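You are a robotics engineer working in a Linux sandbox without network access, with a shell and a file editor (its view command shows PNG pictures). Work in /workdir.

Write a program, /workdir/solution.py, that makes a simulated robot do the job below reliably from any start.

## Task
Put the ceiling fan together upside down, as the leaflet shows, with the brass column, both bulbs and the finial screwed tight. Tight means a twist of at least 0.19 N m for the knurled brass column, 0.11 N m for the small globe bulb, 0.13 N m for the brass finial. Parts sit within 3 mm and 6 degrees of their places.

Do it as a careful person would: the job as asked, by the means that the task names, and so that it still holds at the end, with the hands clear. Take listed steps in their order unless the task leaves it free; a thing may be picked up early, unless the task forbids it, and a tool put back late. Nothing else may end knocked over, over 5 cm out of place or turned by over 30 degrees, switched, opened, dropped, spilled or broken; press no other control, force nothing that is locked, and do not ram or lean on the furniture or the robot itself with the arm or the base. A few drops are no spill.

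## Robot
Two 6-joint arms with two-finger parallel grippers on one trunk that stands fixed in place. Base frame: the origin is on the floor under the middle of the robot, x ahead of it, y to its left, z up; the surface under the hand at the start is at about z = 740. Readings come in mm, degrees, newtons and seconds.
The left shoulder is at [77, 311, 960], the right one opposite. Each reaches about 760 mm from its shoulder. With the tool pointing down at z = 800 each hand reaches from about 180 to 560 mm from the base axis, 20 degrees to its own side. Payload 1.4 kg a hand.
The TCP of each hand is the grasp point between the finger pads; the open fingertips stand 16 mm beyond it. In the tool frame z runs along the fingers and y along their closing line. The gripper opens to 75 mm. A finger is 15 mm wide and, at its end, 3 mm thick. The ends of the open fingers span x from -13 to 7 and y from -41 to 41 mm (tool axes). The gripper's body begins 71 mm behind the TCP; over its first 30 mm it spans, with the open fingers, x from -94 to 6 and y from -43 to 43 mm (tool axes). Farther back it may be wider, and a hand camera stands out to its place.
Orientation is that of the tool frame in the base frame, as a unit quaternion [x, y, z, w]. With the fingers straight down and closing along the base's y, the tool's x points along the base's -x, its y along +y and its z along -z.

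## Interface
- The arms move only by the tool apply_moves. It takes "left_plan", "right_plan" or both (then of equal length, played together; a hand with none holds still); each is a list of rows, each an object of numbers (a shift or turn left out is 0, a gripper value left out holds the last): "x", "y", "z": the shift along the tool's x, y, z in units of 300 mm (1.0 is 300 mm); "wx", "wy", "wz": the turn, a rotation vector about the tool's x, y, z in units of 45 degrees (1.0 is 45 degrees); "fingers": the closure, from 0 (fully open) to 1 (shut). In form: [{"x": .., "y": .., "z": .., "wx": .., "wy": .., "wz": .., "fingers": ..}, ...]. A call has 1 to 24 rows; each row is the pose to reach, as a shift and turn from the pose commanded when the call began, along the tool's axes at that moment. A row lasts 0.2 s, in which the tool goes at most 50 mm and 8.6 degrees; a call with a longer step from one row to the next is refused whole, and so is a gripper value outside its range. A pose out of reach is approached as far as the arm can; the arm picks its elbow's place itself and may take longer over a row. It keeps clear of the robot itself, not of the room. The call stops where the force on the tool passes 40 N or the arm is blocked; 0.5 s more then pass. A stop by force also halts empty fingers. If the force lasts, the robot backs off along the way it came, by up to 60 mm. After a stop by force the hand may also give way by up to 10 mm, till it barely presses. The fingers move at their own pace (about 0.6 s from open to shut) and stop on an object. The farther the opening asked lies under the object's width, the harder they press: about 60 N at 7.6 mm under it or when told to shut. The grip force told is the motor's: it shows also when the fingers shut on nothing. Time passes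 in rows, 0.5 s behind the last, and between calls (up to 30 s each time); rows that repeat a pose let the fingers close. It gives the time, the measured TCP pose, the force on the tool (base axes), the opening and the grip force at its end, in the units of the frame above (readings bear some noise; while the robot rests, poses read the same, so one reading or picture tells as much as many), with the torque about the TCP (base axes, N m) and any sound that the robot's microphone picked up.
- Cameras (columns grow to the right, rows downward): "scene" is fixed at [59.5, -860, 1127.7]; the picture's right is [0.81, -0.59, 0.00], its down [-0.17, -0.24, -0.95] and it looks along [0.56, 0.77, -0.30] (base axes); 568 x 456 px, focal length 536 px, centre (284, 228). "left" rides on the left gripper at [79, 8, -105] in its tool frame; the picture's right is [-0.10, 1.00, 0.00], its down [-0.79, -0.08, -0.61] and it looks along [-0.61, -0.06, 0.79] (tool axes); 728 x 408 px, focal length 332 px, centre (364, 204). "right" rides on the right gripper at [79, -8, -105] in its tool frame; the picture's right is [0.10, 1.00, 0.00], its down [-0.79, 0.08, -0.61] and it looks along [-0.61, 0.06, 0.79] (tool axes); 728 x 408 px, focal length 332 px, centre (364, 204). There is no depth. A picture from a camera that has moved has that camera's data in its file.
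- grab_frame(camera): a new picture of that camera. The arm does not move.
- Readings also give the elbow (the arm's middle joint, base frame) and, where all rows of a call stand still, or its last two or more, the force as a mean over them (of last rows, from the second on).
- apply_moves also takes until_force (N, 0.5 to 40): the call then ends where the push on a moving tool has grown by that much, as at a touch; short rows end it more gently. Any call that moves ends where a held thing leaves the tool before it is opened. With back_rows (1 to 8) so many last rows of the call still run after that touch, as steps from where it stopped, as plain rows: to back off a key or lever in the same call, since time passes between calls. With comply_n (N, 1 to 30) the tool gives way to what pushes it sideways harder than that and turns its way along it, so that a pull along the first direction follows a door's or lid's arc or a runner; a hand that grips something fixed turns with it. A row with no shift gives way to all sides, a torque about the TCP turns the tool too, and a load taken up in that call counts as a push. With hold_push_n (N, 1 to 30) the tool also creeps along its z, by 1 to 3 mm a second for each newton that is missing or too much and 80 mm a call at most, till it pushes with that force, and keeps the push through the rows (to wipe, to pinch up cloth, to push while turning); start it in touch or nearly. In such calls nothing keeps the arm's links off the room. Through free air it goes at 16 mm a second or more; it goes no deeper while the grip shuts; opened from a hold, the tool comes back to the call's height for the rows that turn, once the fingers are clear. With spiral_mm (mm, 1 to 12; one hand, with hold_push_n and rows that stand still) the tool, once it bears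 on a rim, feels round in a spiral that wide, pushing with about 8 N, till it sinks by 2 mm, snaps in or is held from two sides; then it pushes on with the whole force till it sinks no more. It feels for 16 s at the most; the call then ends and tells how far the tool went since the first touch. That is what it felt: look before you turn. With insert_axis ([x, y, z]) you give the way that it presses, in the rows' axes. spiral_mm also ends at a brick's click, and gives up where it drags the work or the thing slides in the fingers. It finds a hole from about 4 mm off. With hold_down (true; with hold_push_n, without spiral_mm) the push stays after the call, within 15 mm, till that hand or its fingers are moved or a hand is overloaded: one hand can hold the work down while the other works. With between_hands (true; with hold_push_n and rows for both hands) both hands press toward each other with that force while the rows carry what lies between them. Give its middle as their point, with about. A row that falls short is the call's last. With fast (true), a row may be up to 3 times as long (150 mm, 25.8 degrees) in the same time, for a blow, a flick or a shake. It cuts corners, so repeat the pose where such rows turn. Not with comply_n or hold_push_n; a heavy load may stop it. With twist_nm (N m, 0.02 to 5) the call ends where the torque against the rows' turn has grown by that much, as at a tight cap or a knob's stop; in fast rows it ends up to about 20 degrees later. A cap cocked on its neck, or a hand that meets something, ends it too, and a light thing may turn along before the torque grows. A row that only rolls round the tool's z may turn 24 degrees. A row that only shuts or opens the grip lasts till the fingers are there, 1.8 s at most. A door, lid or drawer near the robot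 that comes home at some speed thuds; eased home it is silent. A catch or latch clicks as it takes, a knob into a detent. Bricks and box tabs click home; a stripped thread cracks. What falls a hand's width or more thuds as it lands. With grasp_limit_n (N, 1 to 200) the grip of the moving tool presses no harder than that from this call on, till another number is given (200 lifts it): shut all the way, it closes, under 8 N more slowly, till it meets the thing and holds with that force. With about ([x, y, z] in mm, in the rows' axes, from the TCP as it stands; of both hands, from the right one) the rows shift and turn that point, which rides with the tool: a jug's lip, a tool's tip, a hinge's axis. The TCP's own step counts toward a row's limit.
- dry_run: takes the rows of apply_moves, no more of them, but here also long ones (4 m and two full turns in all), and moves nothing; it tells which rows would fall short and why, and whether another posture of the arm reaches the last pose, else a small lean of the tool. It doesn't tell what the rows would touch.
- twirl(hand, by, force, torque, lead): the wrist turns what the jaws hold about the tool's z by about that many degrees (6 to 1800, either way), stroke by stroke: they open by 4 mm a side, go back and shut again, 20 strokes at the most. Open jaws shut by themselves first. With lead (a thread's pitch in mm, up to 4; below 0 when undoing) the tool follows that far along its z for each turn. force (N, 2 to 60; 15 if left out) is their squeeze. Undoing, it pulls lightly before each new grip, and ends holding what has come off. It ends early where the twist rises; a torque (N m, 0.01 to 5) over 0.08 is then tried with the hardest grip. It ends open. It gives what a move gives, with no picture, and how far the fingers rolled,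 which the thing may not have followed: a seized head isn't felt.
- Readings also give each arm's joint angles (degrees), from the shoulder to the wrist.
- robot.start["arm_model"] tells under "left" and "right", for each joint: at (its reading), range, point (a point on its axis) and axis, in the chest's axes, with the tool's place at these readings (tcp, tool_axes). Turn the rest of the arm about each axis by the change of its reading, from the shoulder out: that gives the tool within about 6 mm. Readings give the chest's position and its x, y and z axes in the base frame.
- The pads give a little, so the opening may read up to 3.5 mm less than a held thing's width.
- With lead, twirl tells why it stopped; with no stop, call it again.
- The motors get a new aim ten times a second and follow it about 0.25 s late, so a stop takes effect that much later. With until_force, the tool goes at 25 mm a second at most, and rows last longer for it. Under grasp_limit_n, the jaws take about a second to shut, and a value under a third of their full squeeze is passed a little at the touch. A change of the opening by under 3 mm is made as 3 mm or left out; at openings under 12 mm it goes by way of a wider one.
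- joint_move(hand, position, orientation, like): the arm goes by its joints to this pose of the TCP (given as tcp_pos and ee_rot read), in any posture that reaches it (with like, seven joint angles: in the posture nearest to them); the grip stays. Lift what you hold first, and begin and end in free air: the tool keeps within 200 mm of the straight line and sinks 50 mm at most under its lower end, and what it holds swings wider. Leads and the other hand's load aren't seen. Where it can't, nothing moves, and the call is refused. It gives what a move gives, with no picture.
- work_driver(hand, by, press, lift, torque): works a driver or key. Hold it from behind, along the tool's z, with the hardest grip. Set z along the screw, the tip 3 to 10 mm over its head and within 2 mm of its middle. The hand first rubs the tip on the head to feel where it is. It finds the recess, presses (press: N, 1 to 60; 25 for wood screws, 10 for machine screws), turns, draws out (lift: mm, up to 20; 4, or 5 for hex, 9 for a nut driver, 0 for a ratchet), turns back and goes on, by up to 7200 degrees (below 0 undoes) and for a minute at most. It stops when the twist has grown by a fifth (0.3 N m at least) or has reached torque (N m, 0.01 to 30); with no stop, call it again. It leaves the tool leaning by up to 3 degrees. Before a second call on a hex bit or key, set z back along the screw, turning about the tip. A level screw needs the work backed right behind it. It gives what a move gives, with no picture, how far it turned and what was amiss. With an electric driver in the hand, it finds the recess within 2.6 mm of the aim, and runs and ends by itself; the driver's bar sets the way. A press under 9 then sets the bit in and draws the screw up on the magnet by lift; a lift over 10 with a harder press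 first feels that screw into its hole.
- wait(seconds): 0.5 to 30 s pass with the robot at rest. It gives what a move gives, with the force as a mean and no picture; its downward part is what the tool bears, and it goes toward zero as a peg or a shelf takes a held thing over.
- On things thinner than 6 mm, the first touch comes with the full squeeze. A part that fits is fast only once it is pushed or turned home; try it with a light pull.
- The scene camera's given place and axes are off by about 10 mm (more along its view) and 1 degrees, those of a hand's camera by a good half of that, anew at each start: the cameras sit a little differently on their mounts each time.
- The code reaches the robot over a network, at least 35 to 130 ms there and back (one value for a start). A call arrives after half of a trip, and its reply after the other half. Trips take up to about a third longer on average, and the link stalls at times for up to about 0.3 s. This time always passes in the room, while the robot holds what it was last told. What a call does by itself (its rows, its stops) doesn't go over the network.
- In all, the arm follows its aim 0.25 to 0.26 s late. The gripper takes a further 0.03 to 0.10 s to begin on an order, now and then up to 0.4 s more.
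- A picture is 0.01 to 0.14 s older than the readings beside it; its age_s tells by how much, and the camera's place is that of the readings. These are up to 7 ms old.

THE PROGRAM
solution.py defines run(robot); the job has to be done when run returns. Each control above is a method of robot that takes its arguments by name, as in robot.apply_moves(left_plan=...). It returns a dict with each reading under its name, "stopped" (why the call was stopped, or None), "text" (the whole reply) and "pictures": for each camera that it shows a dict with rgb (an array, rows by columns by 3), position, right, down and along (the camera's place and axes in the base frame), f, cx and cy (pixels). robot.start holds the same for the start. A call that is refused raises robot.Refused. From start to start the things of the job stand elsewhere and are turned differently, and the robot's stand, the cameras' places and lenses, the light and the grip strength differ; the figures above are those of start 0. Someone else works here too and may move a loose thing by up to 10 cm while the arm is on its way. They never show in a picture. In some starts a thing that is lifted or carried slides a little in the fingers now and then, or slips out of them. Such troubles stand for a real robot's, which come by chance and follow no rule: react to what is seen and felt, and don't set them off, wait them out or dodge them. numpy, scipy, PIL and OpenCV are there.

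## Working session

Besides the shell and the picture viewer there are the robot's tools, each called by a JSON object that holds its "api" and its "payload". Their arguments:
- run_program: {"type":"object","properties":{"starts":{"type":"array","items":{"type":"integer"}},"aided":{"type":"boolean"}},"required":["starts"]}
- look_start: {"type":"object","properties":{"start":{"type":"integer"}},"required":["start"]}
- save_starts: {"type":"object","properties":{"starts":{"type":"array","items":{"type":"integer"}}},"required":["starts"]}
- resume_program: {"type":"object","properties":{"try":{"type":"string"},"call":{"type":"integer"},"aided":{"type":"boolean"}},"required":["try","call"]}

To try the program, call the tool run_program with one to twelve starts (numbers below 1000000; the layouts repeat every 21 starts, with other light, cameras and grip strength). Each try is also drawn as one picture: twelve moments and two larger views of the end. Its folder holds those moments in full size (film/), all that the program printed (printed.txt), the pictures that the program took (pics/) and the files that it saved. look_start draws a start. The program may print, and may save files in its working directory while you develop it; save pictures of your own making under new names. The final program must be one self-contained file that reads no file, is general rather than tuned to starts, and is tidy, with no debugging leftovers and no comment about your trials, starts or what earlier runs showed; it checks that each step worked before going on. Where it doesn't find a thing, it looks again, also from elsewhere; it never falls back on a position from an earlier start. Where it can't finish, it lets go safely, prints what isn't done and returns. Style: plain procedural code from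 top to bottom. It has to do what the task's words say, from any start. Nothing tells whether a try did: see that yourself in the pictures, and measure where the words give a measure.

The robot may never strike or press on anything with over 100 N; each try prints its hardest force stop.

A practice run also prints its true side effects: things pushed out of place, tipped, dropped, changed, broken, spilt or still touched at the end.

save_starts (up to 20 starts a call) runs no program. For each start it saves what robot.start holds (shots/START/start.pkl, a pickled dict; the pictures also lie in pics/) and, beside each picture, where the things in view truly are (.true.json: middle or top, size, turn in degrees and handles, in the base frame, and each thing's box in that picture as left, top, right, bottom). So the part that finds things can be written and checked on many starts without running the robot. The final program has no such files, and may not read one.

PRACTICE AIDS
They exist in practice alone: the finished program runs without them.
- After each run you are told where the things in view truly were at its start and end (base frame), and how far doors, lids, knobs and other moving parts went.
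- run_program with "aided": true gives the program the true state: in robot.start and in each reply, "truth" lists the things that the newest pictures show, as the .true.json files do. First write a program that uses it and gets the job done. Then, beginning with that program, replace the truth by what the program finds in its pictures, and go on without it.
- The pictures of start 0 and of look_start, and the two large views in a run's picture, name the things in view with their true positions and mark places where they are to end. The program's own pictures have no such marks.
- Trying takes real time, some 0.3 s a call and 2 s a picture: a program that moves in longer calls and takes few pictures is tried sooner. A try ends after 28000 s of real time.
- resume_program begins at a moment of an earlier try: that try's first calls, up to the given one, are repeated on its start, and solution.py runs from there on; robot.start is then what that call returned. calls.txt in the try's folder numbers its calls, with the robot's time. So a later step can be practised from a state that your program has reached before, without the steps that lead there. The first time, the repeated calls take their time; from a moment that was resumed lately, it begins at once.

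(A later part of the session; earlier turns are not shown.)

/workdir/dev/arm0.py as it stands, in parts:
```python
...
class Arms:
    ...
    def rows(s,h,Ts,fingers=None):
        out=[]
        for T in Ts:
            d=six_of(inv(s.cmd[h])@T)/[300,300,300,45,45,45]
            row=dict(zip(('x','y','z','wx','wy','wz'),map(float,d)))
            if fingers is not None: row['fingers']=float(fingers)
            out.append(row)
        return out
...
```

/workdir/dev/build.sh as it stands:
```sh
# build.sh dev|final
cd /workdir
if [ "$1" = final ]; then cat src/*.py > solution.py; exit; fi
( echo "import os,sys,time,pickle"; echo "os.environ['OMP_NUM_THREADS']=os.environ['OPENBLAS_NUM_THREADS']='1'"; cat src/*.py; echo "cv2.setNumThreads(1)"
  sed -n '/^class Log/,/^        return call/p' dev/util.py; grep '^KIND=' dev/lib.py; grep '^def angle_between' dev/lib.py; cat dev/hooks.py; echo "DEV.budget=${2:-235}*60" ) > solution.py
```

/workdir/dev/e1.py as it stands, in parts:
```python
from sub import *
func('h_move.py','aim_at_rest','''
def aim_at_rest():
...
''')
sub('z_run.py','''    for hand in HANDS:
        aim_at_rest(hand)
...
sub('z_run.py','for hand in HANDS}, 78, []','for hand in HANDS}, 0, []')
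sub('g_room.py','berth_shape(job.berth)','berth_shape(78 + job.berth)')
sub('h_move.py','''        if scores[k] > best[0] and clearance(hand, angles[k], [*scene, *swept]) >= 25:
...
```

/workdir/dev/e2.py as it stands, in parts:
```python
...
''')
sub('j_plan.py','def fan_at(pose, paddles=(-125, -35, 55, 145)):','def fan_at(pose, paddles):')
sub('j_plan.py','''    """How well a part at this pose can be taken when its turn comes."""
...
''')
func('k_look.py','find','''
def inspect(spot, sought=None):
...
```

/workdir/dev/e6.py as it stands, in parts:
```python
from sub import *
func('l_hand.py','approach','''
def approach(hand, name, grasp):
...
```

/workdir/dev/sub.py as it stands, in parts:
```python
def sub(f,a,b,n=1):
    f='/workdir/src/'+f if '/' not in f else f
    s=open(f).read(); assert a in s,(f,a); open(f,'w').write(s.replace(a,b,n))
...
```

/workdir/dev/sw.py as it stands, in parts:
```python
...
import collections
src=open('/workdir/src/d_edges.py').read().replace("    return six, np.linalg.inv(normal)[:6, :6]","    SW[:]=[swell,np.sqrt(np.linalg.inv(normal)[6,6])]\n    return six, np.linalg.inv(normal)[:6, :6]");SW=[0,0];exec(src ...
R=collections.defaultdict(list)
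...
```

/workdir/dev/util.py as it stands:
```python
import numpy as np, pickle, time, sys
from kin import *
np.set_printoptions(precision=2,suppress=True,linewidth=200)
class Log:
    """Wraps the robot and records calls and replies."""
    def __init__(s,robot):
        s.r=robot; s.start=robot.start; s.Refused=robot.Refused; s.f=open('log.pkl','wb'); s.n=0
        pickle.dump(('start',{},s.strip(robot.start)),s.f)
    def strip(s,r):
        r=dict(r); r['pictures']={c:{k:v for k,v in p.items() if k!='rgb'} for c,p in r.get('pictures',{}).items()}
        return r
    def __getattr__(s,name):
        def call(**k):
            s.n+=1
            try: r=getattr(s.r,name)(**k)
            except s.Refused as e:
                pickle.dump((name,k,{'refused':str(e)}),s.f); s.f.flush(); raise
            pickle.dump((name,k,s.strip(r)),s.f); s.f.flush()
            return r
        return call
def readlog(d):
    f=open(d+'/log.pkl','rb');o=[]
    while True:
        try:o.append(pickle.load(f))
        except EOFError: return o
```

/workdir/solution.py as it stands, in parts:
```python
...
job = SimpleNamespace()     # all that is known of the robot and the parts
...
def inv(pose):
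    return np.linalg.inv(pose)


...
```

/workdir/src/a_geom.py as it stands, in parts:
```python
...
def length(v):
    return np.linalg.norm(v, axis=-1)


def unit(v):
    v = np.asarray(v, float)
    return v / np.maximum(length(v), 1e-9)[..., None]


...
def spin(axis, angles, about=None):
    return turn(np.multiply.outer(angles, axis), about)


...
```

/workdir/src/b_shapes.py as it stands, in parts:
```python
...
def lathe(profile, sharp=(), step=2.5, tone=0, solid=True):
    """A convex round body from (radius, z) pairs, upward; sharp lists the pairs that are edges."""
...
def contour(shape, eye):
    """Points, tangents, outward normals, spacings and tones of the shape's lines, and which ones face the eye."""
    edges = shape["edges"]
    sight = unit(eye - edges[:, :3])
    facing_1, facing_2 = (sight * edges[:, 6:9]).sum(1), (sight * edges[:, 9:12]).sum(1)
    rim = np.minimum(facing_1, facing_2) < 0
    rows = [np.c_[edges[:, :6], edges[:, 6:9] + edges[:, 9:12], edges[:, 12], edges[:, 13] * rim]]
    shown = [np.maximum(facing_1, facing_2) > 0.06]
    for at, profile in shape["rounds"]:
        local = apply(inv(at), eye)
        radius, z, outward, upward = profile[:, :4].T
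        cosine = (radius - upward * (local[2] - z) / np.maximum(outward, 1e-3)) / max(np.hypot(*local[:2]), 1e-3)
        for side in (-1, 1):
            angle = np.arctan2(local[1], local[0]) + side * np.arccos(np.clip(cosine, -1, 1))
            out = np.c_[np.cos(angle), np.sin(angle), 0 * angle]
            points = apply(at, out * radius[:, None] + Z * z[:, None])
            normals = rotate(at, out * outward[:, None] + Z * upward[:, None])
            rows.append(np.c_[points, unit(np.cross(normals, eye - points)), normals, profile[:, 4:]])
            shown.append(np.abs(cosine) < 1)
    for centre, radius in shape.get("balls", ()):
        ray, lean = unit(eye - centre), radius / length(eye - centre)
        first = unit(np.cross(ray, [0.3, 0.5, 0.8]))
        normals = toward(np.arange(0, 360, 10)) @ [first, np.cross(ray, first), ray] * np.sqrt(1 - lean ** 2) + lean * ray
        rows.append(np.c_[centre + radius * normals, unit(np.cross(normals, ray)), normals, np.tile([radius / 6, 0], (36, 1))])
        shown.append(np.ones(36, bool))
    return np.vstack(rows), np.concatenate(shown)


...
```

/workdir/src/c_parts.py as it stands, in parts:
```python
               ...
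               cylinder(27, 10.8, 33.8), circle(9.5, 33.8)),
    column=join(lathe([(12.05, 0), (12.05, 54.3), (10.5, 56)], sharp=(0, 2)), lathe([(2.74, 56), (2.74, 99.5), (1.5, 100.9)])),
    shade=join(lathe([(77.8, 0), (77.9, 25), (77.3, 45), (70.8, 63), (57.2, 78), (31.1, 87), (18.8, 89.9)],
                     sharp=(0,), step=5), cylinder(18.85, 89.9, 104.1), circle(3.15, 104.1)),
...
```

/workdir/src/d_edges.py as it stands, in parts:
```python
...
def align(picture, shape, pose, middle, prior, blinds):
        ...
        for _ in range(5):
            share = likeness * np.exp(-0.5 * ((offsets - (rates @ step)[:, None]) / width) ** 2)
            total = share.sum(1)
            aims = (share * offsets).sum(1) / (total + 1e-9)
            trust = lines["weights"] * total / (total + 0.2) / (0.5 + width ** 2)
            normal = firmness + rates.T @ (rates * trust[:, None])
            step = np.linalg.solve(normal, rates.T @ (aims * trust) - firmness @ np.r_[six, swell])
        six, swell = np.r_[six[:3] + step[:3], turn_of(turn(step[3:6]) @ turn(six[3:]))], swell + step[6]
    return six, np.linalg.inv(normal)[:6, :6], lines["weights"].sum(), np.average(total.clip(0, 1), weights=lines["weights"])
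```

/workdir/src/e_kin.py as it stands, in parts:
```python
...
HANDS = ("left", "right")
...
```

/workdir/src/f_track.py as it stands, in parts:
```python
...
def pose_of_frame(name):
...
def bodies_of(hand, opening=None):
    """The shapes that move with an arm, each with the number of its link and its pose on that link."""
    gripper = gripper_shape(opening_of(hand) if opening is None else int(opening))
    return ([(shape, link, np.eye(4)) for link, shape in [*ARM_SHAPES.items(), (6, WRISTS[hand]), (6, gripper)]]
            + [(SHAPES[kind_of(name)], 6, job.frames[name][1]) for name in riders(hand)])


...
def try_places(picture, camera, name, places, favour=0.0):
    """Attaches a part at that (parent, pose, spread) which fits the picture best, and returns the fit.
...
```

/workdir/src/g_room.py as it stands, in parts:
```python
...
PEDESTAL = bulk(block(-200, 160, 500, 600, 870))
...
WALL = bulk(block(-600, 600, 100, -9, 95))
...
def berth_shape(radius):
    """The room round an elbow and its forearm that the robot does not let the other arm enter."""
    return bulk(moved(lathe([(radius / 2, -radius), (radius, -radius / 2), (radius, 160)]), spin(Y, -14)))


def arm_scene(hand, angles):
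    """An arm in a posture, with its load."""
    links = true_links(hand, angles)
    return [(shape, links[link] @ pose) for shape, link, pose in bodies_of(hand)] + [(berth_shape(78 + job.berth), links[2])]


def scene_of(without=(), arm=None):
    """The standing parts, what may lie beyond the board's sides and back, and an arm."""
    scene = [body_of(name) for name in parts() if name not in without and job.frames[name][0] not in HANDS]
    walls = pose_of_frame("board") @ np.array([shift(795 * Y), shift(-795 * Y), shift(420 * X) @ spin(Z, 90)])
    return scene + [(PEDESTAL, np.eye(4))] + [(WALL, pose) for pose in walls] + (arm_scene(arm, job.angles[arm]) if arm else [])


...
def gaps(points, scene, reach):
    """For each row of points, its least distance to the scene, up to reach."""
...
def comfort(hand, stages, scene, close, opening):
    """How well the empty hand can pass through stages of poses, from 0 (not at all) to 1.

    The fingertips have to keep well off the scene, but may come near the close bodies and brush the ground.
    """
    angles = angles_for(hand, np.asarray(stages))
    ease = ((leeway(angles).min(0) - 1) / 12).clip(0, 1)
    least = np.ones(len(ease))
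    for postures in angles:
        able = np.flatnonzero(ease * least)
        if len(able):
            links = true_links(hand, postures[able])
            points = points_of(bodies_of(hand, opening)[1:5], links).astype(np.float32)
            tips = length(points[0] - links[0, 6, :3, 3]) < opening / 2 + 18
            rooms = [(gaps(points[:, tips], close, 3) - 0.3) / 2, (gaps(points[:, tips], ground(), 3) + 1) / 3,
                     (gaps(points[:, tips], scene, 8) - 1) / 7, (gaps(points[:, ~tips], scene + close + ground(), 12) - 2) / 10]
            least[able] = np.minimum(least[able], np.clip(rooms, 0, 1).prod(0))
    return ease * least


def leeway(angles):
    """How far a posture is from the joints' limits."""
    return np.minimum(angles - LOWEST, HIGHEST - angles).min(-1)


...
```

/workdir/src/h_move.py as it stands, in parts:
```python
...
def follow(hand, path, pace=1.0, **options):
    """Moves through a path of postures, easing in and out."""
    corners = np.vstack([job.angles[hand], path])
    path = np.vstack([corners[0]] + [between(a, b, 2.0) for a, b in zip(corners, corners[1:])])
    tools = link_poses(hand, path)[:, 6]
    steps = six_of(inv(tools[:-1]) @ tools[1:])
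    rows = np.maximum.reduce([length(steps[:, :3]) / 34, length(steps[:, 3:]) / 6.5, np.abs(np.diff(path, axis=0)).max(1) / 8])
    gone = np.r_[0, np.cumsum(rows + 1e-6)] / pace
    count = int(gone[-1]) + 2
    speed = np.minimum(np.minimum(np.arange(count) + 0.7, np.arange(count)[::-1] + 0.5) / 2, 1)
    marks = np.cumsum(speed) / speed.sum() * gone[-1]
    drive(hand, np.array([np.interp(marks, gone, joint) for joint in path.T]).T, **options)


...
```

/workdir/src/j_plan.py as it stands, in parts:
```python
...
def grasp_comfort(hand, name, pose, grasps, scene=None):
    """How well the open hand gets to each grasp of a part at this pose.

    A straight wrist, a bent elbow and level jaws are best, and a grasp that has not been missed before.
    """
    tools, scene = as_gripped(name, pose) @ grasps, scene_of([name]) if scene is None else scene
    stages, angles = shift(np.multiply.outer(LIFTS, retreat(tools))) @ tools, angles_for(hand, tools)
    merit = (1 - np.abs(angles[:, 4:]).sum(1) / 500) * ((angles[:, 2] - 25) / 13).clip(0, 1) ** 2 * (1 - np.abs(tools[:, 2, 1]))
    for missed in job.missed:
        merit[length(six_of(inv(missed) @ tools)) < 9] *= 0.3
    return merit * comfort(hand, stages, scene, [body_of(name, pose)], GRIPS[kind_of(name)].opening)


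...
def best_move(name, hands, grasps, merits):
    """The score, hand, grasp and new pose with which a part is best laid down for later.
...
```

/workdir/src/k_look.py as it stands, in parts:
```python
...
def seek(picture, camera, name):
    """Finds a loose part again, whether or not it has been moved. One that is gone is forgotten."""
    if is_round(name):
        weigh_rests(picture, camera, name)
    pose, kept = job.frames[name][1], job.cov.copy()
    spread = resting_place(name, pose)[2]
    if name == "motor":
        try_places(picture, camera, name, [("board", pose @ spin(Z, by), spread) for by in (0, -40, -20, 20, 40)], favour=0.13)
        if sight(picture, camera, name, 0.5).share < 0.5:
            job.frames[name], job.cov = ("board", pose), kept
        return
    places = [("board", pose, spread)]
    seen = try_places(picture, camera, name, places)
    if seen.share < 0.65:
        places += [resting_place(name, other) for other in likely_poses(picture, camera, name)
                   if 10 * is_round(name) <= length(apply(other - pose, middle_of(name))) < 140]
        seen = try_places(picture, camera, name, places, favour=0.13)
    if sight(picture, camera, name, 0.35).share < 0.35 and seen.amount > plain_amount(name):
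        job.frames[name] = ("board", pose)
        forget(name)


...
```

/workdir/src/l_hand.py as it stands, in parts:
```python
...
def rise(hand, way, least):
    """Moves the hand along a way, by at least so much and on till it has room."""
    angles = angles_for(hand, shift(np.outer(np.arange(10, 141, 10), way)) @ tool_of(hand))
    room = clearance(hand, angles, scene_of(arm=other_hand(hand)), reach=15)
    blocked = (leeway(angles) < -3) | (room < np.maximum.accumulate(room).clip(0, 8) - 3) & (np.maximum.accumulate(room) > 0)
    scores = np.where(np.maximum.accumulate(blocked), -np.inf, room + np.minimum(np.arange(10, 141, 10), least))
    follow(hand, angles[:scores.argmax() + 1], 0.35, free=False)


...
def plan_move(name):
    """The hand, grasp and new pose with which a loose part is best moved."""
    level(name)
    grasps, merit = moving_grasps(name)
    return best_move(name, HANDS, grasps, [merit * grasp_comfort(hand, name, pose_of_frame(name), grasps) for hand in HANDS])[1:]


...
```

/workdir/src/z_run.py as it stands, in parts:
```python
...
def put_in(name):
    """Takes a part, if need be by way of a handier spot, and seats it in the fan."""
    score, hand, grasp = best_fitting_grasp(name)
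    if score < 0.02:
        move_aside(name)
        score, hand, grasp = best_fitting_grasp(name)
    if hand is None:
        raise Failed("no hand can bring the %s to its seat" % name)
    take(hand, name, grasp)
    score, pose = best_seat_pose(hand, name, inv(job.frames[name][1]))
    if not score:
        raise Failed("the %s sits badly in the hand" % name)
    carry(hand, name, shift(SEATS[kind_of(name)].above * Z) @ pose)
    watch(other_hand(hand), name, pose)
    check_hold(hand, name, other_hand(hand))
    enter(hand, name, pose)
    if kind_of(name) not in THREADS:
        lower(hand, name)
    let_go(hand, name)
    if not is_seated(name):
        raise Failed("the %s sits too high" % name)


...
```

```bash
cd /workdir/dev; cat > e7.py <<'EOF'
from sub import *
sub('z_run.py','    if score < 0.02:\n','    if hand is None or score < 0.02 and plan_move(name)[0] is not None:\n')
sub('b_shapes.py','''        rows.append(np.c_[centre + radius * normals, unit(np.cross(normals, ray)), normals, np.tile([radius / 6, 0], (36, 1))])
''','''        tangents = unit(np.cross(normals, ray))
        rows.append(np.c_[centre + radius * normals, tangents, normals, np.tile([radius / 6, 0], (36, 1))])
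''')
sub('c_parts.py','sharp=(0, 2)), lathe([(2.74, 56)','sharp=(0, 2)),\n                lathe([(2.74, 56)')
sub('d_edges.py','''    return six, np.linalg.inv(normal)[:6, :6], lines["weights"].sum(), np.average(total.clip(0, 1), weights=lines["weights"])''','''    matching = np.average(total.clip(0, 1), weights=lines["weights"])
    return six, np.linalg.inv(normal)[:6, :6], lines["weights"].sum(), matching''')
sub('g_room.py','''    return [(shape, links[link] @ pose) for shape, link, pose in bodies_of(hand)] + [(berth_shape(78 + job.berth), links[2])]''','''    berth = (berth_shape(78 + job.berth), links[2])
    return [(shape, links[link] @ pose) for shape, link, pose in bodies_of(hand)] + [berth]''')
sub('g_room.py','''    return scene + [(PEDESTAL, np.eye(4))] + [(WALL, pose) for pose in walls] + (arm_scene(arm, job.angles[arm]) if arm else [])''','''    scene += [(PEDESTAL, np.eye(4))] + [(WALL, pose) for pose in walls]
    return scene + (arm_scene(arm, job.angles[arm]) if arm else [])''')
sub('g_room.py','''(gaps(points[:, tips], scene, 8) - 1) / 7, (gaps(''','''(gaps(points[:, tips], scene, 8) - 1) / 7,
                     (gaps(''')
sub('h_move.py','''length(steps[:, 3:]) / 6.5, np.abs(np.diff''','''length(steps[:, 3:]) / 6.5,
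                              np.abs(np.diff''')
sub('j_plan.py','''    merit = (1 - np.abs(angles[:, 4:]).sum(1) / 500) * ((angles[:, 2] - 25) / 13).clip(0, 1) ** 2 * (1 - np.abs(tools[:, 2, 1]))''','''    wrist, elbow = 1 - np.abs(angles[:, 4:]).sum(1) / 500, ((angles[:, 2] - 25) / 13).clip(0, 1) ** 2
    merit = wrist * elbow * (1 - np.abs(tools[:, 2, 1]))''')
sub('k_look.py','''        try_places(picture, camera, name, [("board", pose @ spin(Z, by), spread) for by in (0, -40, -20, 20, 40)], favour=0.13)''','''        places = [("board", turned, spread) for turned in pose @ spin(Z, [0, -40, -20, 20, 40])]
        try_places(picture, camera, name, places, favour=0.13)''')
sub('l_hand.py','''    blocked = (leeway(angles) < -3) | (room < np.maximum.accumulate(room).clip(0, 8) - 3) & (np.maximum.accumulate(room) > 0)''','''    most = np.maximum.accumulate(room)
    blocked = (leeway(angles) < -3) | (room < most.clip(0, 8) - 3) & (most > 0)''')
sub('l_hand.py','''    return best_move(name, HANDS, grasps, [merit * grasp_comfort(hand, name, pose_of_frame(name), grasps) for hand in HANDS])[1:]''','''    merits = [merit * grasp_comfort(hand, name, pose_of_frame(name), grasps) for hand in HANDS]
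    return best_move(name, HANDS, grasps, merits)[1:]''')
EOF
python e7.py; python lint.py; python fake.py "[4]" 32 | cut -c1-250; bash both.sh "range(21)" 33 330
```

```text
unused [] 2252 lines; longest 122
The column is tight, at about 1.00 N m.
The bulb 1 is tight, at about 1.00 N m.
The bulb 2 is tight, at about 1.00 N m.
The finial is tight, at about 1.00 N m.
4 robot 1183 s, cpu 42 s: B2 askew 20 depth 12 | P4 l0.02(g0.09 s0.32 p0)
0 robot 1194 s, cpu 35 s: B1 askew 40 depth 12
2 robot 1172 s, cpu 30 s: B1 askew 39 depth 12
4 robot 1141 s, cpu 42 s: B2 askew 25 depth 12 | P1 r0.20(g0.76 s0.34 p-8) | P4 l0.12(g0.53 s0.44 p0)
6 robot 1146 s, cpu 36 s: 
8 robot 1138 s, cpu 50 s: B2 askew 29 depth 12 | B2 l0.13(g0.83 s0.24 p70)
10 robot 1185 s, cpu 33 s: 
12 robot 1103 s, cpu 45 s: finial r0.19(g0.32 s0.99 p50)
14 robot 1194 s, cpu 31 s: B1 askew 40 depth 12
16 robot 1214 s, cpu 31 s: B2 askew 10 depth 12
18 robot 1169 s, cpu 34 s: P1 r0.10(g0.84 s0.19 p-4)
20 robot 1131 s, cpu 42 s: 
1 robot 1197 s, cpu 32 s: B2 askew 38 depth 4
3 robot 1159 s, cpu 30 s: 
5 robot 1172 s, cpu 35 s: 
7 robot 1163 s, cpu 34 s: 
9 robot 1185 s, cpu 36 s: 
11 robot 1190 s, cpu 29 s: 
13 robot 1193 s, cpu 37 s: B1 askew 38 depth 4 | B2 askew 33 depth 9
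15 robot 1101 s, cpu 33 s: B2 r0.18(g0.28 s0.81 p52)
17 robot 1155 s, cpu 43 s: B2 askew 47 depth 6 | B1 askew 50 depth 12 | B2 l0.08(g0.88 s0.10 p64)
19 robot 1200 s, cpu 35 s: 
```

```bash
cd /workdir; bash dev/build.sh final; cp -r src old/src_0750; cp solution.py old/solution_E.py; python -c "
import solution; print(solution.run)"; rm -rf __pycache__; grep -n "open(\|DEV\|truth\|import " solution.py; wc solution.py
```

```text
<function run at 0x7f23252f7740>
8:from contextlib import suppress
9:from functools import lru_cache
10:from types import SimpleNamespace
12:import cv2
13:import numpy as np
14:from scipy.linalg import block_diag
15:from scipy.sparse.csgraph import dijkstra
16:from scipy.spatial import ConvexHull
17:from scipy.spatial.transform import Rotation
  2251  13666 106015 solution.py
```

{"api": "run_program", "payload": {"starts": [154,155,156,157,158,159,160,161,162,163,164,165]}}

```text
start 154: the program ran to its end; ended at 1808 s after 1038 calls; force stops 0; side effects: none; picture: runs/022_start154/film.png
truly, at the start (base frame, mm): ceiling fan motor middle [565.0, -50.0, 835.0], turned -90.0 degrees; fan paddle middle [507.0, 400.0, 764.0], turned 0.0 degrees; fan paddle middle [507.0, 275.0, 764.0], turned 0.0 degrees; fan paddle middle [507.0, -375.0, 764.0], turned 0.0 degrees; fan paddle middle [506.0, -500.0, 764.0], turned 0.0 degrees; hub cover middle [565.0, 135.0, 766.0], turned -90.0 degrees; lamp pan middle [740.0, 340.0, 762.0], turned -90.0 degrees; amber lamp shade middle [740.0, -440.0, 801.0], turned -90.0 degrees; thick black washer middle [347.0, 53.0, 753.0], turned -104.0 degrees; knurled brass column middle [395.0, -5.0, 799.0], turned -90.0 degrees; small globe bulb middle [449.0, -233.0,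 761.0], turned -77.0 degrees; small globe bulb middle [667.0, -271.0, 761.0], turned 34.0 degrees; brass finial middle [493.0, -292.0, 761.0], turned -126.0 degrees
truly, at the end (base frame, mm): ceiling fan motor middle [481.0, -7.0, 835.0], turned 6.0 degrees; fan paddle middle [373.0, -142.0, 828.0], turned -129.0 degrees; fan paddle middle [345.0, 102.0, 828.0], turned 141.0 degrees; fan paddle middle [589.0, 129.0, 828.0], turned 51.0 degrees; fan paddle middle [617.0, -115.0, 828.0], turned -39.0 degrees; hub cover middle [482.0, -7.0, 867.0], turned -157.0 degrees; lamp pan middle [481.0, -6.0, 897.0], turned -84.0 degrees; amber lamp shade middle [482.0, -6.0, 939.0], turned -43.0 degrees; thick black washer middle [481.0, -7.0, 995.0], turned -100.0 degrees; brass finial middle [481.0, -7.0, 1014.0], turned -94.0 degrees
Trying again at 494 s, as the bulb 2 lies otherwise than it seemed.
The column is tight, at about 0.33 N m.
The bulb 1 is tight, at about 0.28 N m.
The bulb 2 is tight, at about 0.48 N m.
The finial is tight, at about 0.24 N m.

start 155: the program ran to its end; ended at 1715 s after 1022 calls; force stops 0; side effects: none; picture: runs/022_start155/film.png
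truly, at the start (base frame, mm): ceiling fan motor middle [519.0, -14.0, 835.0], turned -88.0 degrees; fan paddle middle [447.0, 434.0, 764.0], turned 2.0 degrees; fan paddle middle [451.0, 309.0, 764.0], turned 2.0 degrees; fan paddle middle [470.0, -341.0, 764.0], turned 2.0 degrees; fan paddle middle [474.0, -466.0, 764.0], turned 2.0 degrees; hub cover middle [513.0, 170.0, 766.0], turned -88.0 degrees; lamp pan middle [682.0, 381.0, 762.0], turned -88.0 degrees; amber lamp shade middle [706.0, -399.0, 801.0], turned -88.0 degrees; thick black washer middle [359.0, 109.0, 753.0], turned -144.0 degrees; knurled brass column middle [348.0, 25.0, 799.0], turned -88.0 degrees; small globe bulb middle [482.0, -225.0, 761.0], turned 151.0 degrees; small globe bulb middle [658.0, -145.0, 761.0], turned -77.0 degrees; brass finial middle [428.0, -136.0, 761.0], turned 66.0 degrees; tan felt board middle [539.0, -14.0, 756.0], turned -88.0 degrees
truly, at the end (base frame, mm): ceiling fan motor middle [485.0, 7.0, 835.0], turned 7.0 degrees; fan paddle middle [378.0, -129.0, 828.0], turned -128.0 degrees; fan paddle middle [349.0, 115.0, 828.0], turned 142.0 degrees; fan paddle middle [593.0, 143.0, 828.0], turned 52.0 degrees; fan paddle middle [622.0, -101.0, 828.0], turned -38.0 degrees; hub cover middle [486.0, 7.0, 867.0], turned -113.0 degrees; lamp pan middle [486.0, 7.0, 897.0], turned -85.0 degrees; amber lamp shade middle [486.0, 7.0, 939.0], turned -31.0 degrees; thick black washer middle [485.0, 7.0, 995.0], turned 148.0 degrees; brass finial middle [485.0, 7.0, 1014.0], turned -154.0 degrees
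Trying again at 144 s, as the right arm was stopped: stopped in row 5 (right hand): the held thing left the tool; the commanded pose is now the measured one.
Trying again at 584 s, as the left arm was stopped: it fell short of its aim.
The column is tight, at about 0.32 N m.
The bulb 1 is tight, at about 0.50 N m.
The bulb 2 is tight, at about 0.60 N m.
The finial is tight, at about 0.22 N m.

start 156: the program ran to its end; ended at 1821 s after 1053 calls; force stops 0; side effects: none; picture: runs/022_start156/film.png
truly, at the start (base frame, mm): ceiling fan motor middle [565.0, -50.0, 835.0], turned -90.0 degrees; fan paddle middle [507.0, 400.0, 764.0], turned 0.0 degrees; fan paddle middle [507.0, 275.0, 764.0], turned 0.0 degrees; fan paddle middle [507.0, -375.0, 764.0], turned 0.0 degrees; fan paddle middle [506.0, -500.0, 764.0], turned 0.0 degrees; hub cover middle [565.0, 135.0, 766.0], turned -90.0 degrees; lamp pan middle [740.0, 340.0, 762.0], turned -90.0 degrees; amber lamp shade middle [740.0, -440.0, 801.0], turned -90.0 degrees; thick black washer middle [343.0, -78.0, 753.0], turned -99.0 degrees; knurled brass column middle [395.0, -5.0, 799.0], turned -90.0 degrees; small globe bulb middle [426.0, -131.0, 761.0], turned 128.0 degrees; small globe bulb middle [680.0, -239.0, 761.0], turned -166.0 degrees; brass finial middle [363.0, -205.0, 761.0], turned 51.0 degrees
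truly, at the end (base frame, mm): ceiling fan motor middle [479.0, 6.0, 835.0], turned 4.0 degrees; fan paddle middle [366.0, -126.0, 828.0], turned -131.0 degrees; fan paddle middle [347.0, 119.0, 828.0], turned 139.0 degrees; fan paddle middle [592.0, 137.0, 828.0], turned 49.0 degrees; fan paddle middle [611.0, -108.0, 828.0], turned -41.0 degrees; hub cover middle [480.0, 6.0, 867.0], turned -27.0 degrees; lamp pan middle [479.0, 5.0, 897.0], turned -87.0 degrees; amber lamp shade middle [479.0, 5.0, 939.0], turned -39.0 degrees; thick black washer middle [479.0, 5.0, 995.0], turned -75.0 degrees; brass finial middle [479.0, 6.0, 1014.0], turned 144.0 degrees
Trying again at 63 s, as the left arm was stopped: stopped in row 6 (left hand): the held thing left the tool; the commanded pose is now the measured one.
Trying again at 314 s, as the right arm was stopped: stopped in row 5 (right hand): the held thing left the tool; the commanded pose is now the measured one.
The column is tight, at about 0.33 N m.
The bulb 1 is tight, at about 0.40 N m.
The bulb 2 is tight, at about 0.34 N m.
The finial is tight, at about 0.27 N m.

start 157: the program ran to its end; ended at 1798 s after 1086 calls; force stops 0; side effects: none; picture: runs/022_start157/film.png
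truly, at the start (base frame, mm): ceiling fan motor middle [565.0, -37.0, 835.0], turned -89.0 degrees; fan paddle middle [500.0, 413.0, 764.0], turned 1.0 degrees; fan paddle middle [502.0, 288.0, 764.0], turned 1.0 degrees; fan paddle middle [511.0, -362.0, 764.0], turned 1.0 degrees; fan paddle middle [512.0, -487.0, 764.0], turned 1.0 degrees; hub cover middle [491.0, 136.0, 766.0], turned 7.0 degrees; lamp pan middle [735.0, 355.0, 762.0], turned -89.0 degrees; amber lamp shade middle [751.0, -378.0, 801.0], turned 4.0 degrees; thick black washer middle [357.0, 146.0, 753.0], turned 57.0 degrees; knurled brass column middle [394.0, 6.0, 799.0], turned -89.0 degrees; small globe bulb middle [461.0, -210.0, 761.0], turned -51.0 degrees; small globe bulb middle [663.0, -262.0, 761.0], turned -116.0 degrees; brass finial middle [380.0, -137.0, 761.0], turned -98.0 degrees
truly, at the end (base frame, mm): ceiling fan motor middle [478.0, -11.0, 835.0], turned 6.0 degrees; fan paddle middle [369.0, -146.0, 828.0], turned -129.0 degrees; fan paddle middle [344.0, 98.0, 828.0], turned 141.0 degrees; fan paddle middle [588.0, 123.0, 828.0], turned 51.0 degrees; fan paddle middle [613.0, -121.0, 828.0], turned -39.0 degrees; hub cover middle [478.0, -11.0, 867.0], turned 0.0 degrees; lamp pan middle [479.0, -12.0, 897.0], turned -85.0 degrees; amber lamp shade middle [479.0, -11.0, 939.0], turned 42.0 degrees; thick black washer middle [479.0, -11.0, 995.0], turned -33.0 degrees; brass finial middle [478.0, -11.0, 1014.0], turned -127.0 degrees
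The column is tight, at about 0.30 N m.
The bulb 1 is tight, at about 0.36 N m.
The bulb 2 is tight, at about 0.40 N m.
Trying again at 1391 s, as the washer is not where it was.
The finial is tight, at about 0.22 N m.

start 158: the program ran to its end; ended at 1943 s after 1077 calls; force stops 0; side effects: none; picture: runs/022_start158/film.png
truly, at the start (base frame, mm): ceiling fan motor middle [565.0, -50.0, 835.0], turned -90.0 degrees; fan paddle middle [507.0, 400.0, 764.0], turned 0.0 degrees; fan paddle middle [507.0, 275.0, 764.0], turned 0.0 degrees; fan paddle middle [507.0, -375.0, 764.0], turned 0.0 degrees; fan paddle middle [506.0, -500.0, 764.0], turned 0.0 degrees; hub cover middle [565.0, 135.0, 766.0], turned -90.0 degrees; lamp pan middle [740.0, 340.0, 762.0], turned -90.0 degrees; amber lamp shade middle [754.0, -450.0, 801.0], turned -17.0 degrees; thick black washer middle [439.0, -60.0, 753.0], turned -167.0 degrees; knurled brass column middle [395.0, -5.0, 799.0], turned -90.0 degrees; small globe bulb middle [452.0, -252.0, 761.0], turned -147.0 degrees; small globe bulb middle [633.0, -182.0, 761.0], turned 8.0 degrees; brass finial middle [355.0, -246.0, 761.0], turned -134.0 degrees
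truly, at the end (base frame, mm): ceiling fan motor middle [483.0, -2.0, 835.0], turned 6.0 degrees; fan paddle middle [374.0, -137.0, 828.0], turned -129.0 degrees; fan paddle middle [348.0, 108.0, 828.0], turned 141.0 degrees; fan paddle middle [592.0, 133.0, 828.0], turned 51.0 degrees; fan paddle middle [618.0, -111.0, 828.0], turned -39.0 degrees; hub cover middle [483.0, -1.0, 867.0], turned -14.0 degrees; lamp pan middle [483.0, -2.0, 897.0], turned -85.0 degrees; amber lamp shade middle [483.0, -2.0, 939.0], turned 30.0 degrees; thick black washer middle [483.0, -2.0, 995.0], turned -154.0 degrees; brass finial middle [483.0, -2.0, 1014.0], turned -168.0 degrees
The column is tight, at about 0.31 N m.
The bulb 1 is tight, at about 0.46 N m.
The bulb 2 is tight, at about 0.38 N m.
The finial is tight, at about 0.23 N m.

start 159: the program ran to its end; ended at 1698 s after 1005 calls; force stops 0; side effects: none; picture: runs/022_start159/film.png
truly, at the start (base frame, mm): ceiling fan motor middle [515.0, 1.0, 835.0], turned -89.0 degrees; fan paddle middle [450.0, 450.0, 764.0], turned 1.0 degrees; fan paddle middle [452.0, 325.0, 764.0], turned 1.0 degrees; fan paddle middle [462.0, -325.0, 764.0], turned 1.0 degrees; fan paddle middle [464.0, -450.0, 764.0], turned 1.0 degrees; hub cover middle [512.0, 186.0, 766.0], turned -89.0 degrees; lamp pan middle [684.0, 394.0, 762.0], turned -89.0 degrees; amber lamp shade middle [696.0, -386.0, 801.0], turned -89.0 degrees; thick black washer middle [332.0, -42.0, 753.0], turned 159.0 degrees; knurled brass column middle [344.0, 43.0, 799.0], turned -89.0 degrees; small globe bulb middle [407.0, -213.0, 761.0], turned -128.0 degrees; small globe bulb middle [540.0, -165.0, 761.0], turned -117.0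 degrees; brass finial middle [492.0, -115.0, 761.0], turned -27.0 degrees; tan felt board middle [535.0, 1.0, 756.0], turned -89.0 degrees
truly, at the end (base frame, mm): ceiling fan motor middle [488.0, 9.0, 835.0], turned 9.0 degrees; fan paddle middle [386.0, -132.0, 828.0], turned -126.0 degrees; fan paddle middle [347.0, 111.0, 828.0], turned 144.0 degrees; fan paddle middle [589.0, 150.0, 828.0], turned 54.0 degrees; fan paddle middle [628.0, -93.0, 828.0], turned -36.0 degrees; hub cover middle [488.0, 8.0, 867.0], turned -111.0 degrees; lamp pan middle [488.0, 9.0, 897.0], turned -82.0 degrees; amber lamp shade middle [488.0, 9.0, 939.0], turned -49.0 degrees; thick black washer middle [488.0, 9.0, 995.0], turned 147.0 degrees; brass finial middle [488.0, 9.0, 1014.0], turned -148.0 degrees
Trying again at 98 s, as the bulb 1 lies otherwise than it seemed.
The column is tight, at about 0.36 N m.
The bulb 1 is tight, at about 0.43 N m.
The bulb 2 is tight, at about 0.28 N m.
The finial is tight, at about 0.26 N m.

start 160: the program ran to its end; ended at 1744 s after 1029 calls; force stops 0; side effects: none; picture: runs/022_start160/film.png
truly, at the start (base frame, mm): ceiling fan motor middle [565.0, -50.0, 835.0], turned -90.0 degrees; fan paddle middle [507.0, 400.0, 764.0], turned 0.0 degrees; fan paddle middle [507.0, 275.0, 764.0], turned 0.0 degrees; fan paddle middle [507.0, -375.0, 764.0], turned 0.0 degrees; fan paddle middle [507.0, -500.0, 764.0], turned 0.0 degrees; hub cover middle [565.0, 135.0, 766.0], turned -90.0 degrees; lamp pan middle [740.0, 340.0, 762.0], turned -90.0 degrees; amber lamp shade middle [765.0, -377.0, 801.0], turned 65.0 degrees; thick black washer middle [397.0, 56.0, 753.0], turned -140.0 degrees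; knurled brass column middle [395.0, -5.0, 799.0], turned -90.0 degrees; small globe bulb middle [518.0, -164.0, 761.0], turned 94.0 degrees; small globe bulb middle [574.0, -203.0, 761.0], turned 93.0 degrees; brass finial middle [448.0, -282.0, 761.0], turned 177.0 degrees; tan felt board middle [585.0, -50.0, 756.0], turned -90.0 degrees
truly, at the end (base frame, mm): ceiling fan motor middle [482.0, 2.0, 835.0], turned 7.0 degrees; fan paddle middle [374.0, -135.0, 828.0], turned -128.0 degrees; fan paddle middle [345.0, 109.0, 828.0], turned 142.0 degrees; fan paddle middle [589.0, 138.0, 828.0], turned 52.0 degrees; fan paddle middle [618.0, -106.0, 828.0], turned -38.0 degrees; hub cover middle [482.0, 2.0, 867.0], turned -48.0 degrees; lamp pan middle [482.0, 1.0, 897.0], turned -85.0 degrees; amber lamp shade middle [482.0, 2.0, 939.0], turned 101.0 degrees; thick black washer middle [482.0, 2.0, 995.0], turned -67.0 degrees; brass finial middle [482.0, 2.0, 1014.0], turned -158.0 degrees
The column is tight, at about 0.32 N m.
The bulb 1 is tight, at about 0.45 N m.
The bulb 2 is tight, at about 0.31 N m.
The finial is tight, at about 0.21 N m.

start 161: the program ran to its end; ended at 1740 s after 1019 calls; force stops 1, the hardest at 40 N; side effects: none; picture: runs/022_start161/film.png
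truly, at the start (base frame, mm): ceiling fan motor middle [565.0, -50.0, 835.0], turned -90.0 degrees; fan paddle middle [507.0, 400.0, 764.0], turned 0.0 degrees; fan paddle middle [507.0, 275.0, 764.0], turned 0.0 degrees; fan paddle middle [507.0, -375.0, 764.0], turned 0.0 degrees; fan paddle middle [507.0, -500.0, 764.0], turned 0.0 degrees; hub cover middle [565.0, 135.0, 766.0], turned -90.0 degrees; lamp pan middle [740.0, 340.0, 762.0], turned -90.0 degrees; amber lamp shade middle [740.0, -440.0, 801.0], turned -90.0 degrees; thick black washer middle [377.0, 119.0, 753.0], turned -105.0 degrees; knurled brass column middle [395.0, -5.0, 799.0], turned -90.0 degrees; small globe bulb middle [469.0, -226.0, 761.0], turned 35.0 degrees; small globe bulb middle [723.0, -41.0, 761.0], turned -19.0 degrees; brass finial middle [470.0, -291.0, 761.0], turned -137.0 degrees; tan felt board middle [585.0, -50.0, 756.0], turned -90.0 degrees
truly, at the end (base frame, mm): ceiling fan motor middle [483.0, 8.0, 835.0], turned 9.0 degrees; fan paddle middle [380.0, -132.0, 828.0], turned -126.0 degrees; fan paddle middle [343.0, 111.0, 828.0], turned 144.0 degrees; fan paddle middle [586.0, 148.0, 828.0], turned 54.0 degrees; fan paddle middle [623.0, -95.0, 828.0], turned -36.0 degrees; hub cover middle [484.0, 8.0, 867.0], turned -5.0 degrees; lamp pan middle [484.0, 8.0, 897.0], turned -82.0 degrees; amber lamp shade middle [483.0, 9.0, 939.0], turned -32.0 degrees; thick black washer middle [483.0, 8.0, 995.0], turned -71.0 degrees; brass finial middle [483.0, 8.0, 1014.0], turned -153.0 degrees
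Trying again at 73 s, as the left arm was stopped: stopped in row 4 (left hand): the force on the tool passed its limit at 40 N (the readings are from after the stop); the commanded pose is now the measured one.
The column is tight, at about 0.33 N m.
The bulb 1 is tight, at about 0.35 N m.
The bulb 2 is tight, at about 0.34 N m.
The finial is tight, at about 0.25 N m.

start 162: the program ran to its end; ended at 1744 s after 990 calls; force stops 0; side effects: none; picture: runs/022_start162/film.png
truly, at the start (base frame, mm): ceiling fan motor middle [515.0, 0.0, 835.0], turned -90.0 degrees; fan paddle middle [457.0, 450.0, 764.0], turned 0.0 degrees; fan paddle middle [457.0, 325.0, 764.0], turned 0.0 degrees; fan paddle middle [457.0, -325.0, 764.0], turned 0.0 degrees; fan paddle middle [457.0, -450.0, 764.0], turned 0.0 degrees; hub cover middle [515.0, 185.0, 766.0], turned -90.0 degrees; lamp pan middle [690.0, 390.0, 762.0], turned -90.0 degrees; amber lamp shade middle [714.0, -389.0, 801.0], turned 148.0 degrees; thick black washer middle [360.0, -54.0, 753.0], turned -143.0 degrees; knurled brass column middle [345.0, 45.0, 799.0], turned -90.0 degrees; small globe bulb middle [503.0, -250.0, 761.0], turned -54.0 degrees; small globe bulb middle [677.0, -194.0, 761.0], turned 22.0 degrees; brass finial middle [341.0, -135.0, 761.0], turned -150.0 degrees; tan felt board middle [535.0, 0.0, 756.0], turned -90.0 degrees
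truly, at the end (base frame, mm): ceiling fan motor middle [477.0, -2.0, 835.0], turned 4.0 degrees; fan paddle middle [364.0, -133.0, 828.0], turned -131.0 degrees; fan paddle middle [346.0, 112.0, 828.0], turned 139.0 degrees; fan paddle middle [591.0, 130.0, 828.0], turned 49.0 degrees; fan paddle middle [609.0, -115.0, 828.0], turned -41.0 degrees; hub cover middle [478.0, -2.0, 867.0], turned -113.0 degrees; lamp pan middle [477.0, -2.0, 897.0], turned -87.0 degrees; amber lamp shade middle [478.0, -1.0, 939.0], turned -157.0 degrees; thick black washer middle [477.0, -2.0, 995.0], turned -150.0 degrees; brass finial middle [477.0, -2.0, 1014.0], turned 102.0 degrees
Trying again at 601 s, as the bulb 2 lies otherwise than it seemed.
The column is tight, at about 0.39 N m.
The bulb 1 is tight, at about 0.47 N m.
The bulb 2 is tight, at about 0.42 N m.
The finial is tight, at about 0.29 N m.

start 163: the program ran to its end; ended at 1811 s after 1041 calls; force stops 0; side effects: none; picture: runs/022_start163/film.png
truly, at the start (base frame, mm): ceiling fan motor middle [555.0, -70.0, 835.0], turned 177.0 degrees; fan paddle middle [507.0, 400.0, 764.0], turned 0.0 degrees; fan paddle middle [507.0, 275.0, 764.0], turned 0.0 degrees; fan paddle middle [507.0, -375.0, 764.0], turned 0.0 degrees; fan paddle middle [507.0, -500.0, 764.0], turned 0.0 degrees; hub cover middle [565.0, 135.0, 766.0], turned -90.0 degrees; lamp pan middle [740.0, 340.0, 762.0], turned -90.0 degrees; amber lamp shade middle [768.0, -329.0, 801.0], turned 12.0 degrees; thick black washer middle [404.0, 156.0, 753.0], turned 163.0 degrees; knurled brass column middle [395.0, -5.0, 799.0], turned -90.0 degrees; small globe bulb middle [517.0, -246.0, 761.0], turned 141.0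 degrees; small globe bulb middle [668.0, -212.0, 761.0], turned -68.0 degrees; brass finial middle [408.0, -228.0, 761.0], turned 139.0 degrees; tan felt board middle [585.0, -50.0, 756.0], turned -90.0 degrees
truly, at the end (base frame, mm): ceiling fan motor middle [479.0, -1.0, 835.0], turned -87.0 degrees; fan paddle middle [363.0, -130.0, 828.0], turned -132.0 degrees; fan paddle middle [349.0, 115.0, 828.0], turned 138.0 degrees; fan paddle middle [595.0, 128.0, 828.0], turned 48.0 degrees; fan paddle middle [608.0, -117.0, 828.0], turned -42.0 degrees; hub cover middle [479.0, -1.0, 867.0], turned -55.0 degrees; lamp pan middle [479.0, -1.0, 897.0], turned -88.0 degrees; amber lamp shade middle [479.0, -1.0, 939.0], turned 45.0 degrees; thick black washer middle [478.0, -1.0, 995.0], turned -158.0 degrees; brass finial middle [479.0, -1.0, 1014.0], turned -123.0 degrees
Trying again at 711 s, as the cover lies otherwise than it seemed.
The column is tight, at about 0.32 N m.
The bulb 1 is tight, at about 0.46 N m.
The bulb 2 is tight, at about 0.59 N m.
The finial is tight, at about 0.26 N m.

start 164: the program ran to its end; ended at 1726 s after 1031 calls; force stops 1, the hardest at 40 N; side effects: none; picture: runs/022_start164/film.png
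truly, at the start (base frame, mm): ceiling fan motor middle [515.0, 0.0, 835.0], turned -90.0 degrees; fan paddle middle [457.0, 450.0, 764.0], turned 0.0 degrees; fan paddle middle [457.0, 325.0, 764.0], turned 0.0 degrees; fan paddle middle [457.0, -325.0, 764.0], turned 0.0 degrees; fan paddle middle [457.0, -450.0, 764.0], turned 0.0 degrees; hub cover middle [515.0, 185.0, 766.0], turned -90.0 degrees; lamp pan middle [690.0, 390.0, 762.0], turned -90.0 degrees; amber lamp shade middle [727.0, -340.0, 801.0], turned 19.0 degrees; thick black washer middle [312.0, -26.0, 753.0], turned 169.0 degrees; knurled brass column middle [345.0, 45.0, 799.0], turned -90.0 degrees; small globe bulb middle [459.0, -225.0, 761.0], turned 158.0 degrees; small globe bulb middle [667.0, -55.0, 761.0], turned 2.0 degrees; brass finial middle [332.0, -121.0, 761.0], turned 49.0 degrees; tan felt board middle [535.0, 0.0, 756.0], turned -90.0 degrees
truly, at the end (base frame, mm): ceiling fan motor middle [462.0, 1.0, 835.0], turned 3.0 degrees; fan paddle middle [346.0, -129.0, 828.0], turned -132.0 degrees; fan paddle middle [331.0, 116.0, 828.0], turned 138.0 degrees; fan paddle middle [576.0, 131.0, 828.0], turned 48.0 degrees; fan paddle middle [592.0, -114.0, 828.0], turned -42.0 degrees; hub cover middle [462.0, 2.0, 867.0], turned -43.0 degrees; lamp pan middle [462.0, 1.0, 897.0], turned -88.0 degrees; amber lamp shade middle [461.0, 1.0, 939.0], turned 57.0 degrees; thick black washer middle [462.0, 1.0, 995.0], turned -178.0 degrees; brass finial middle [462.0, 1.0, 1014.0], turned 145.0 degrees
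Trying again at 157 s, as the right arm was stopped: stopped in row 4 (right hand): the force on the tool passed its limit at 40 N (the readings are from after the stop); the commanded pose is now the measured one.
The column is tight, at about 0.37 N m.
The bulb 1 is tight, at about 0.41 N m.
The bulb 2 is tight, at about 0.45 N m.
Trying again at 1352 s, as the right arm was stopped: stopped in row 5 (right hand): the held thing left the tool; the commanded pose is now the measured one.
The finial is tight, at about 0.26 N m.

start 165: the program ran to its end; ended at 1810 s after 1034 calls; force stops 0; side effects: none; picture: runs/022_start165/film.png
truly, at the start (base frame, mm): ceiling fan motor middle [565.0, -50.0, 835.0], turned -90.0 degrees; fan paddle middle [507.0, 400.0, 764.0], turned 0.0 degrees; fan paddle middle [507.0, 275.0, 764.0], turned 0.0 degrees; fan paddle middle [507.0, -375.0, 764.0], turned 0.0 degrees; fan paddle middle [506.0, -500.0, 764.0], turned 0.0 degrees; hub cover middle [565.0, 135.0, 766.0], turned -90.0 degrees; lamp pan middle [740.0, 340.0, 762.0], turned -90.0 degrees; amber lamp shade middle [776.0, -456.0, 801.0], turned -150.0 degrees; thick black washer middle [338.0, 86.0, 753.0], turned 172.0 degrees; knurled brass column middle [395.0, -5.0, 799.0], turned -90.0 degrees; small globe bulb middle [447.0, -288.0, 761.0], turned -48.0 degrees; small globe bulb middle [684.0, -196.0, 761.0], turned 42.0 degrees; brass finial middle [502.0, -237.0, 761.0], turned -136.0 degrees
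truly, at the end (base frame, mm): ceiling fan motor middle [483.0, 7.0, 835.0], turned 7.0 degrees; fan paddle middle [376.0, -129.0, 828.0], turned -128.0 degrees; fan paddle middle [347.0, 115.0, 828.0], turned 142.0 degrees; fan paddle middle [591.0, 143.0, 828.0], turned 52.0 degrees; fan paddle middle [620.0, -100.0, 828.0], turned -38.0 degrees; hub cover middle [484.0, 7.0, 867.0], turned 5.0 degrees; lamp pan middle [484.0, 7.0, 897.0], turned -84.0 degrees; amber lamp shade middle [484.0, 7.0, 939.0], turned -103.0 degrees; thick black washer middle [484.0, 7.0, 995.0], turned 36.0 degrees; brass finial middle [483.0, 7.0, 1014.0], turned 178.0 degrees
Trying again at 137 s, as the washer lies otherwise than it seemed.
The column is tight, at about 0.35 N m.
The bulb 1 is tight, at about 0.43 N m.
The bulb 2 is tight, at about 0.45 N m.
The finial is tight, at about 0.25 N m.
```

```bash
cd /workdir; ls -la solution.py old/solution_E.py; cmp solution.py old/solution_E.py && echo same; ls runs | tail -15; ls runs/022_start161 runs/022_start164; wc solution.py
```

```text
-rw-r--r-- 1 agent agent 106015 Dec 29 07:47 old/solution_E.py
-rw-r--r-- 1 agent agent 106015 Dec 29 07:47 solution.py
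same
021_start141
021_start143
021_start146
022_start154
022_start155
022_start156
022_start157
022_start158
022_start159
022_start160
022_start161
022_start162
022_start163
022_start164
022_start165
runs/022_start161:
calls.txt
film
film.png
pics
printed.txt
solution.py

runs/022_start164:
calls.txt
film
film.png
pics
printed.txt
solution.py
  2251  13666 106015 solution.py
```

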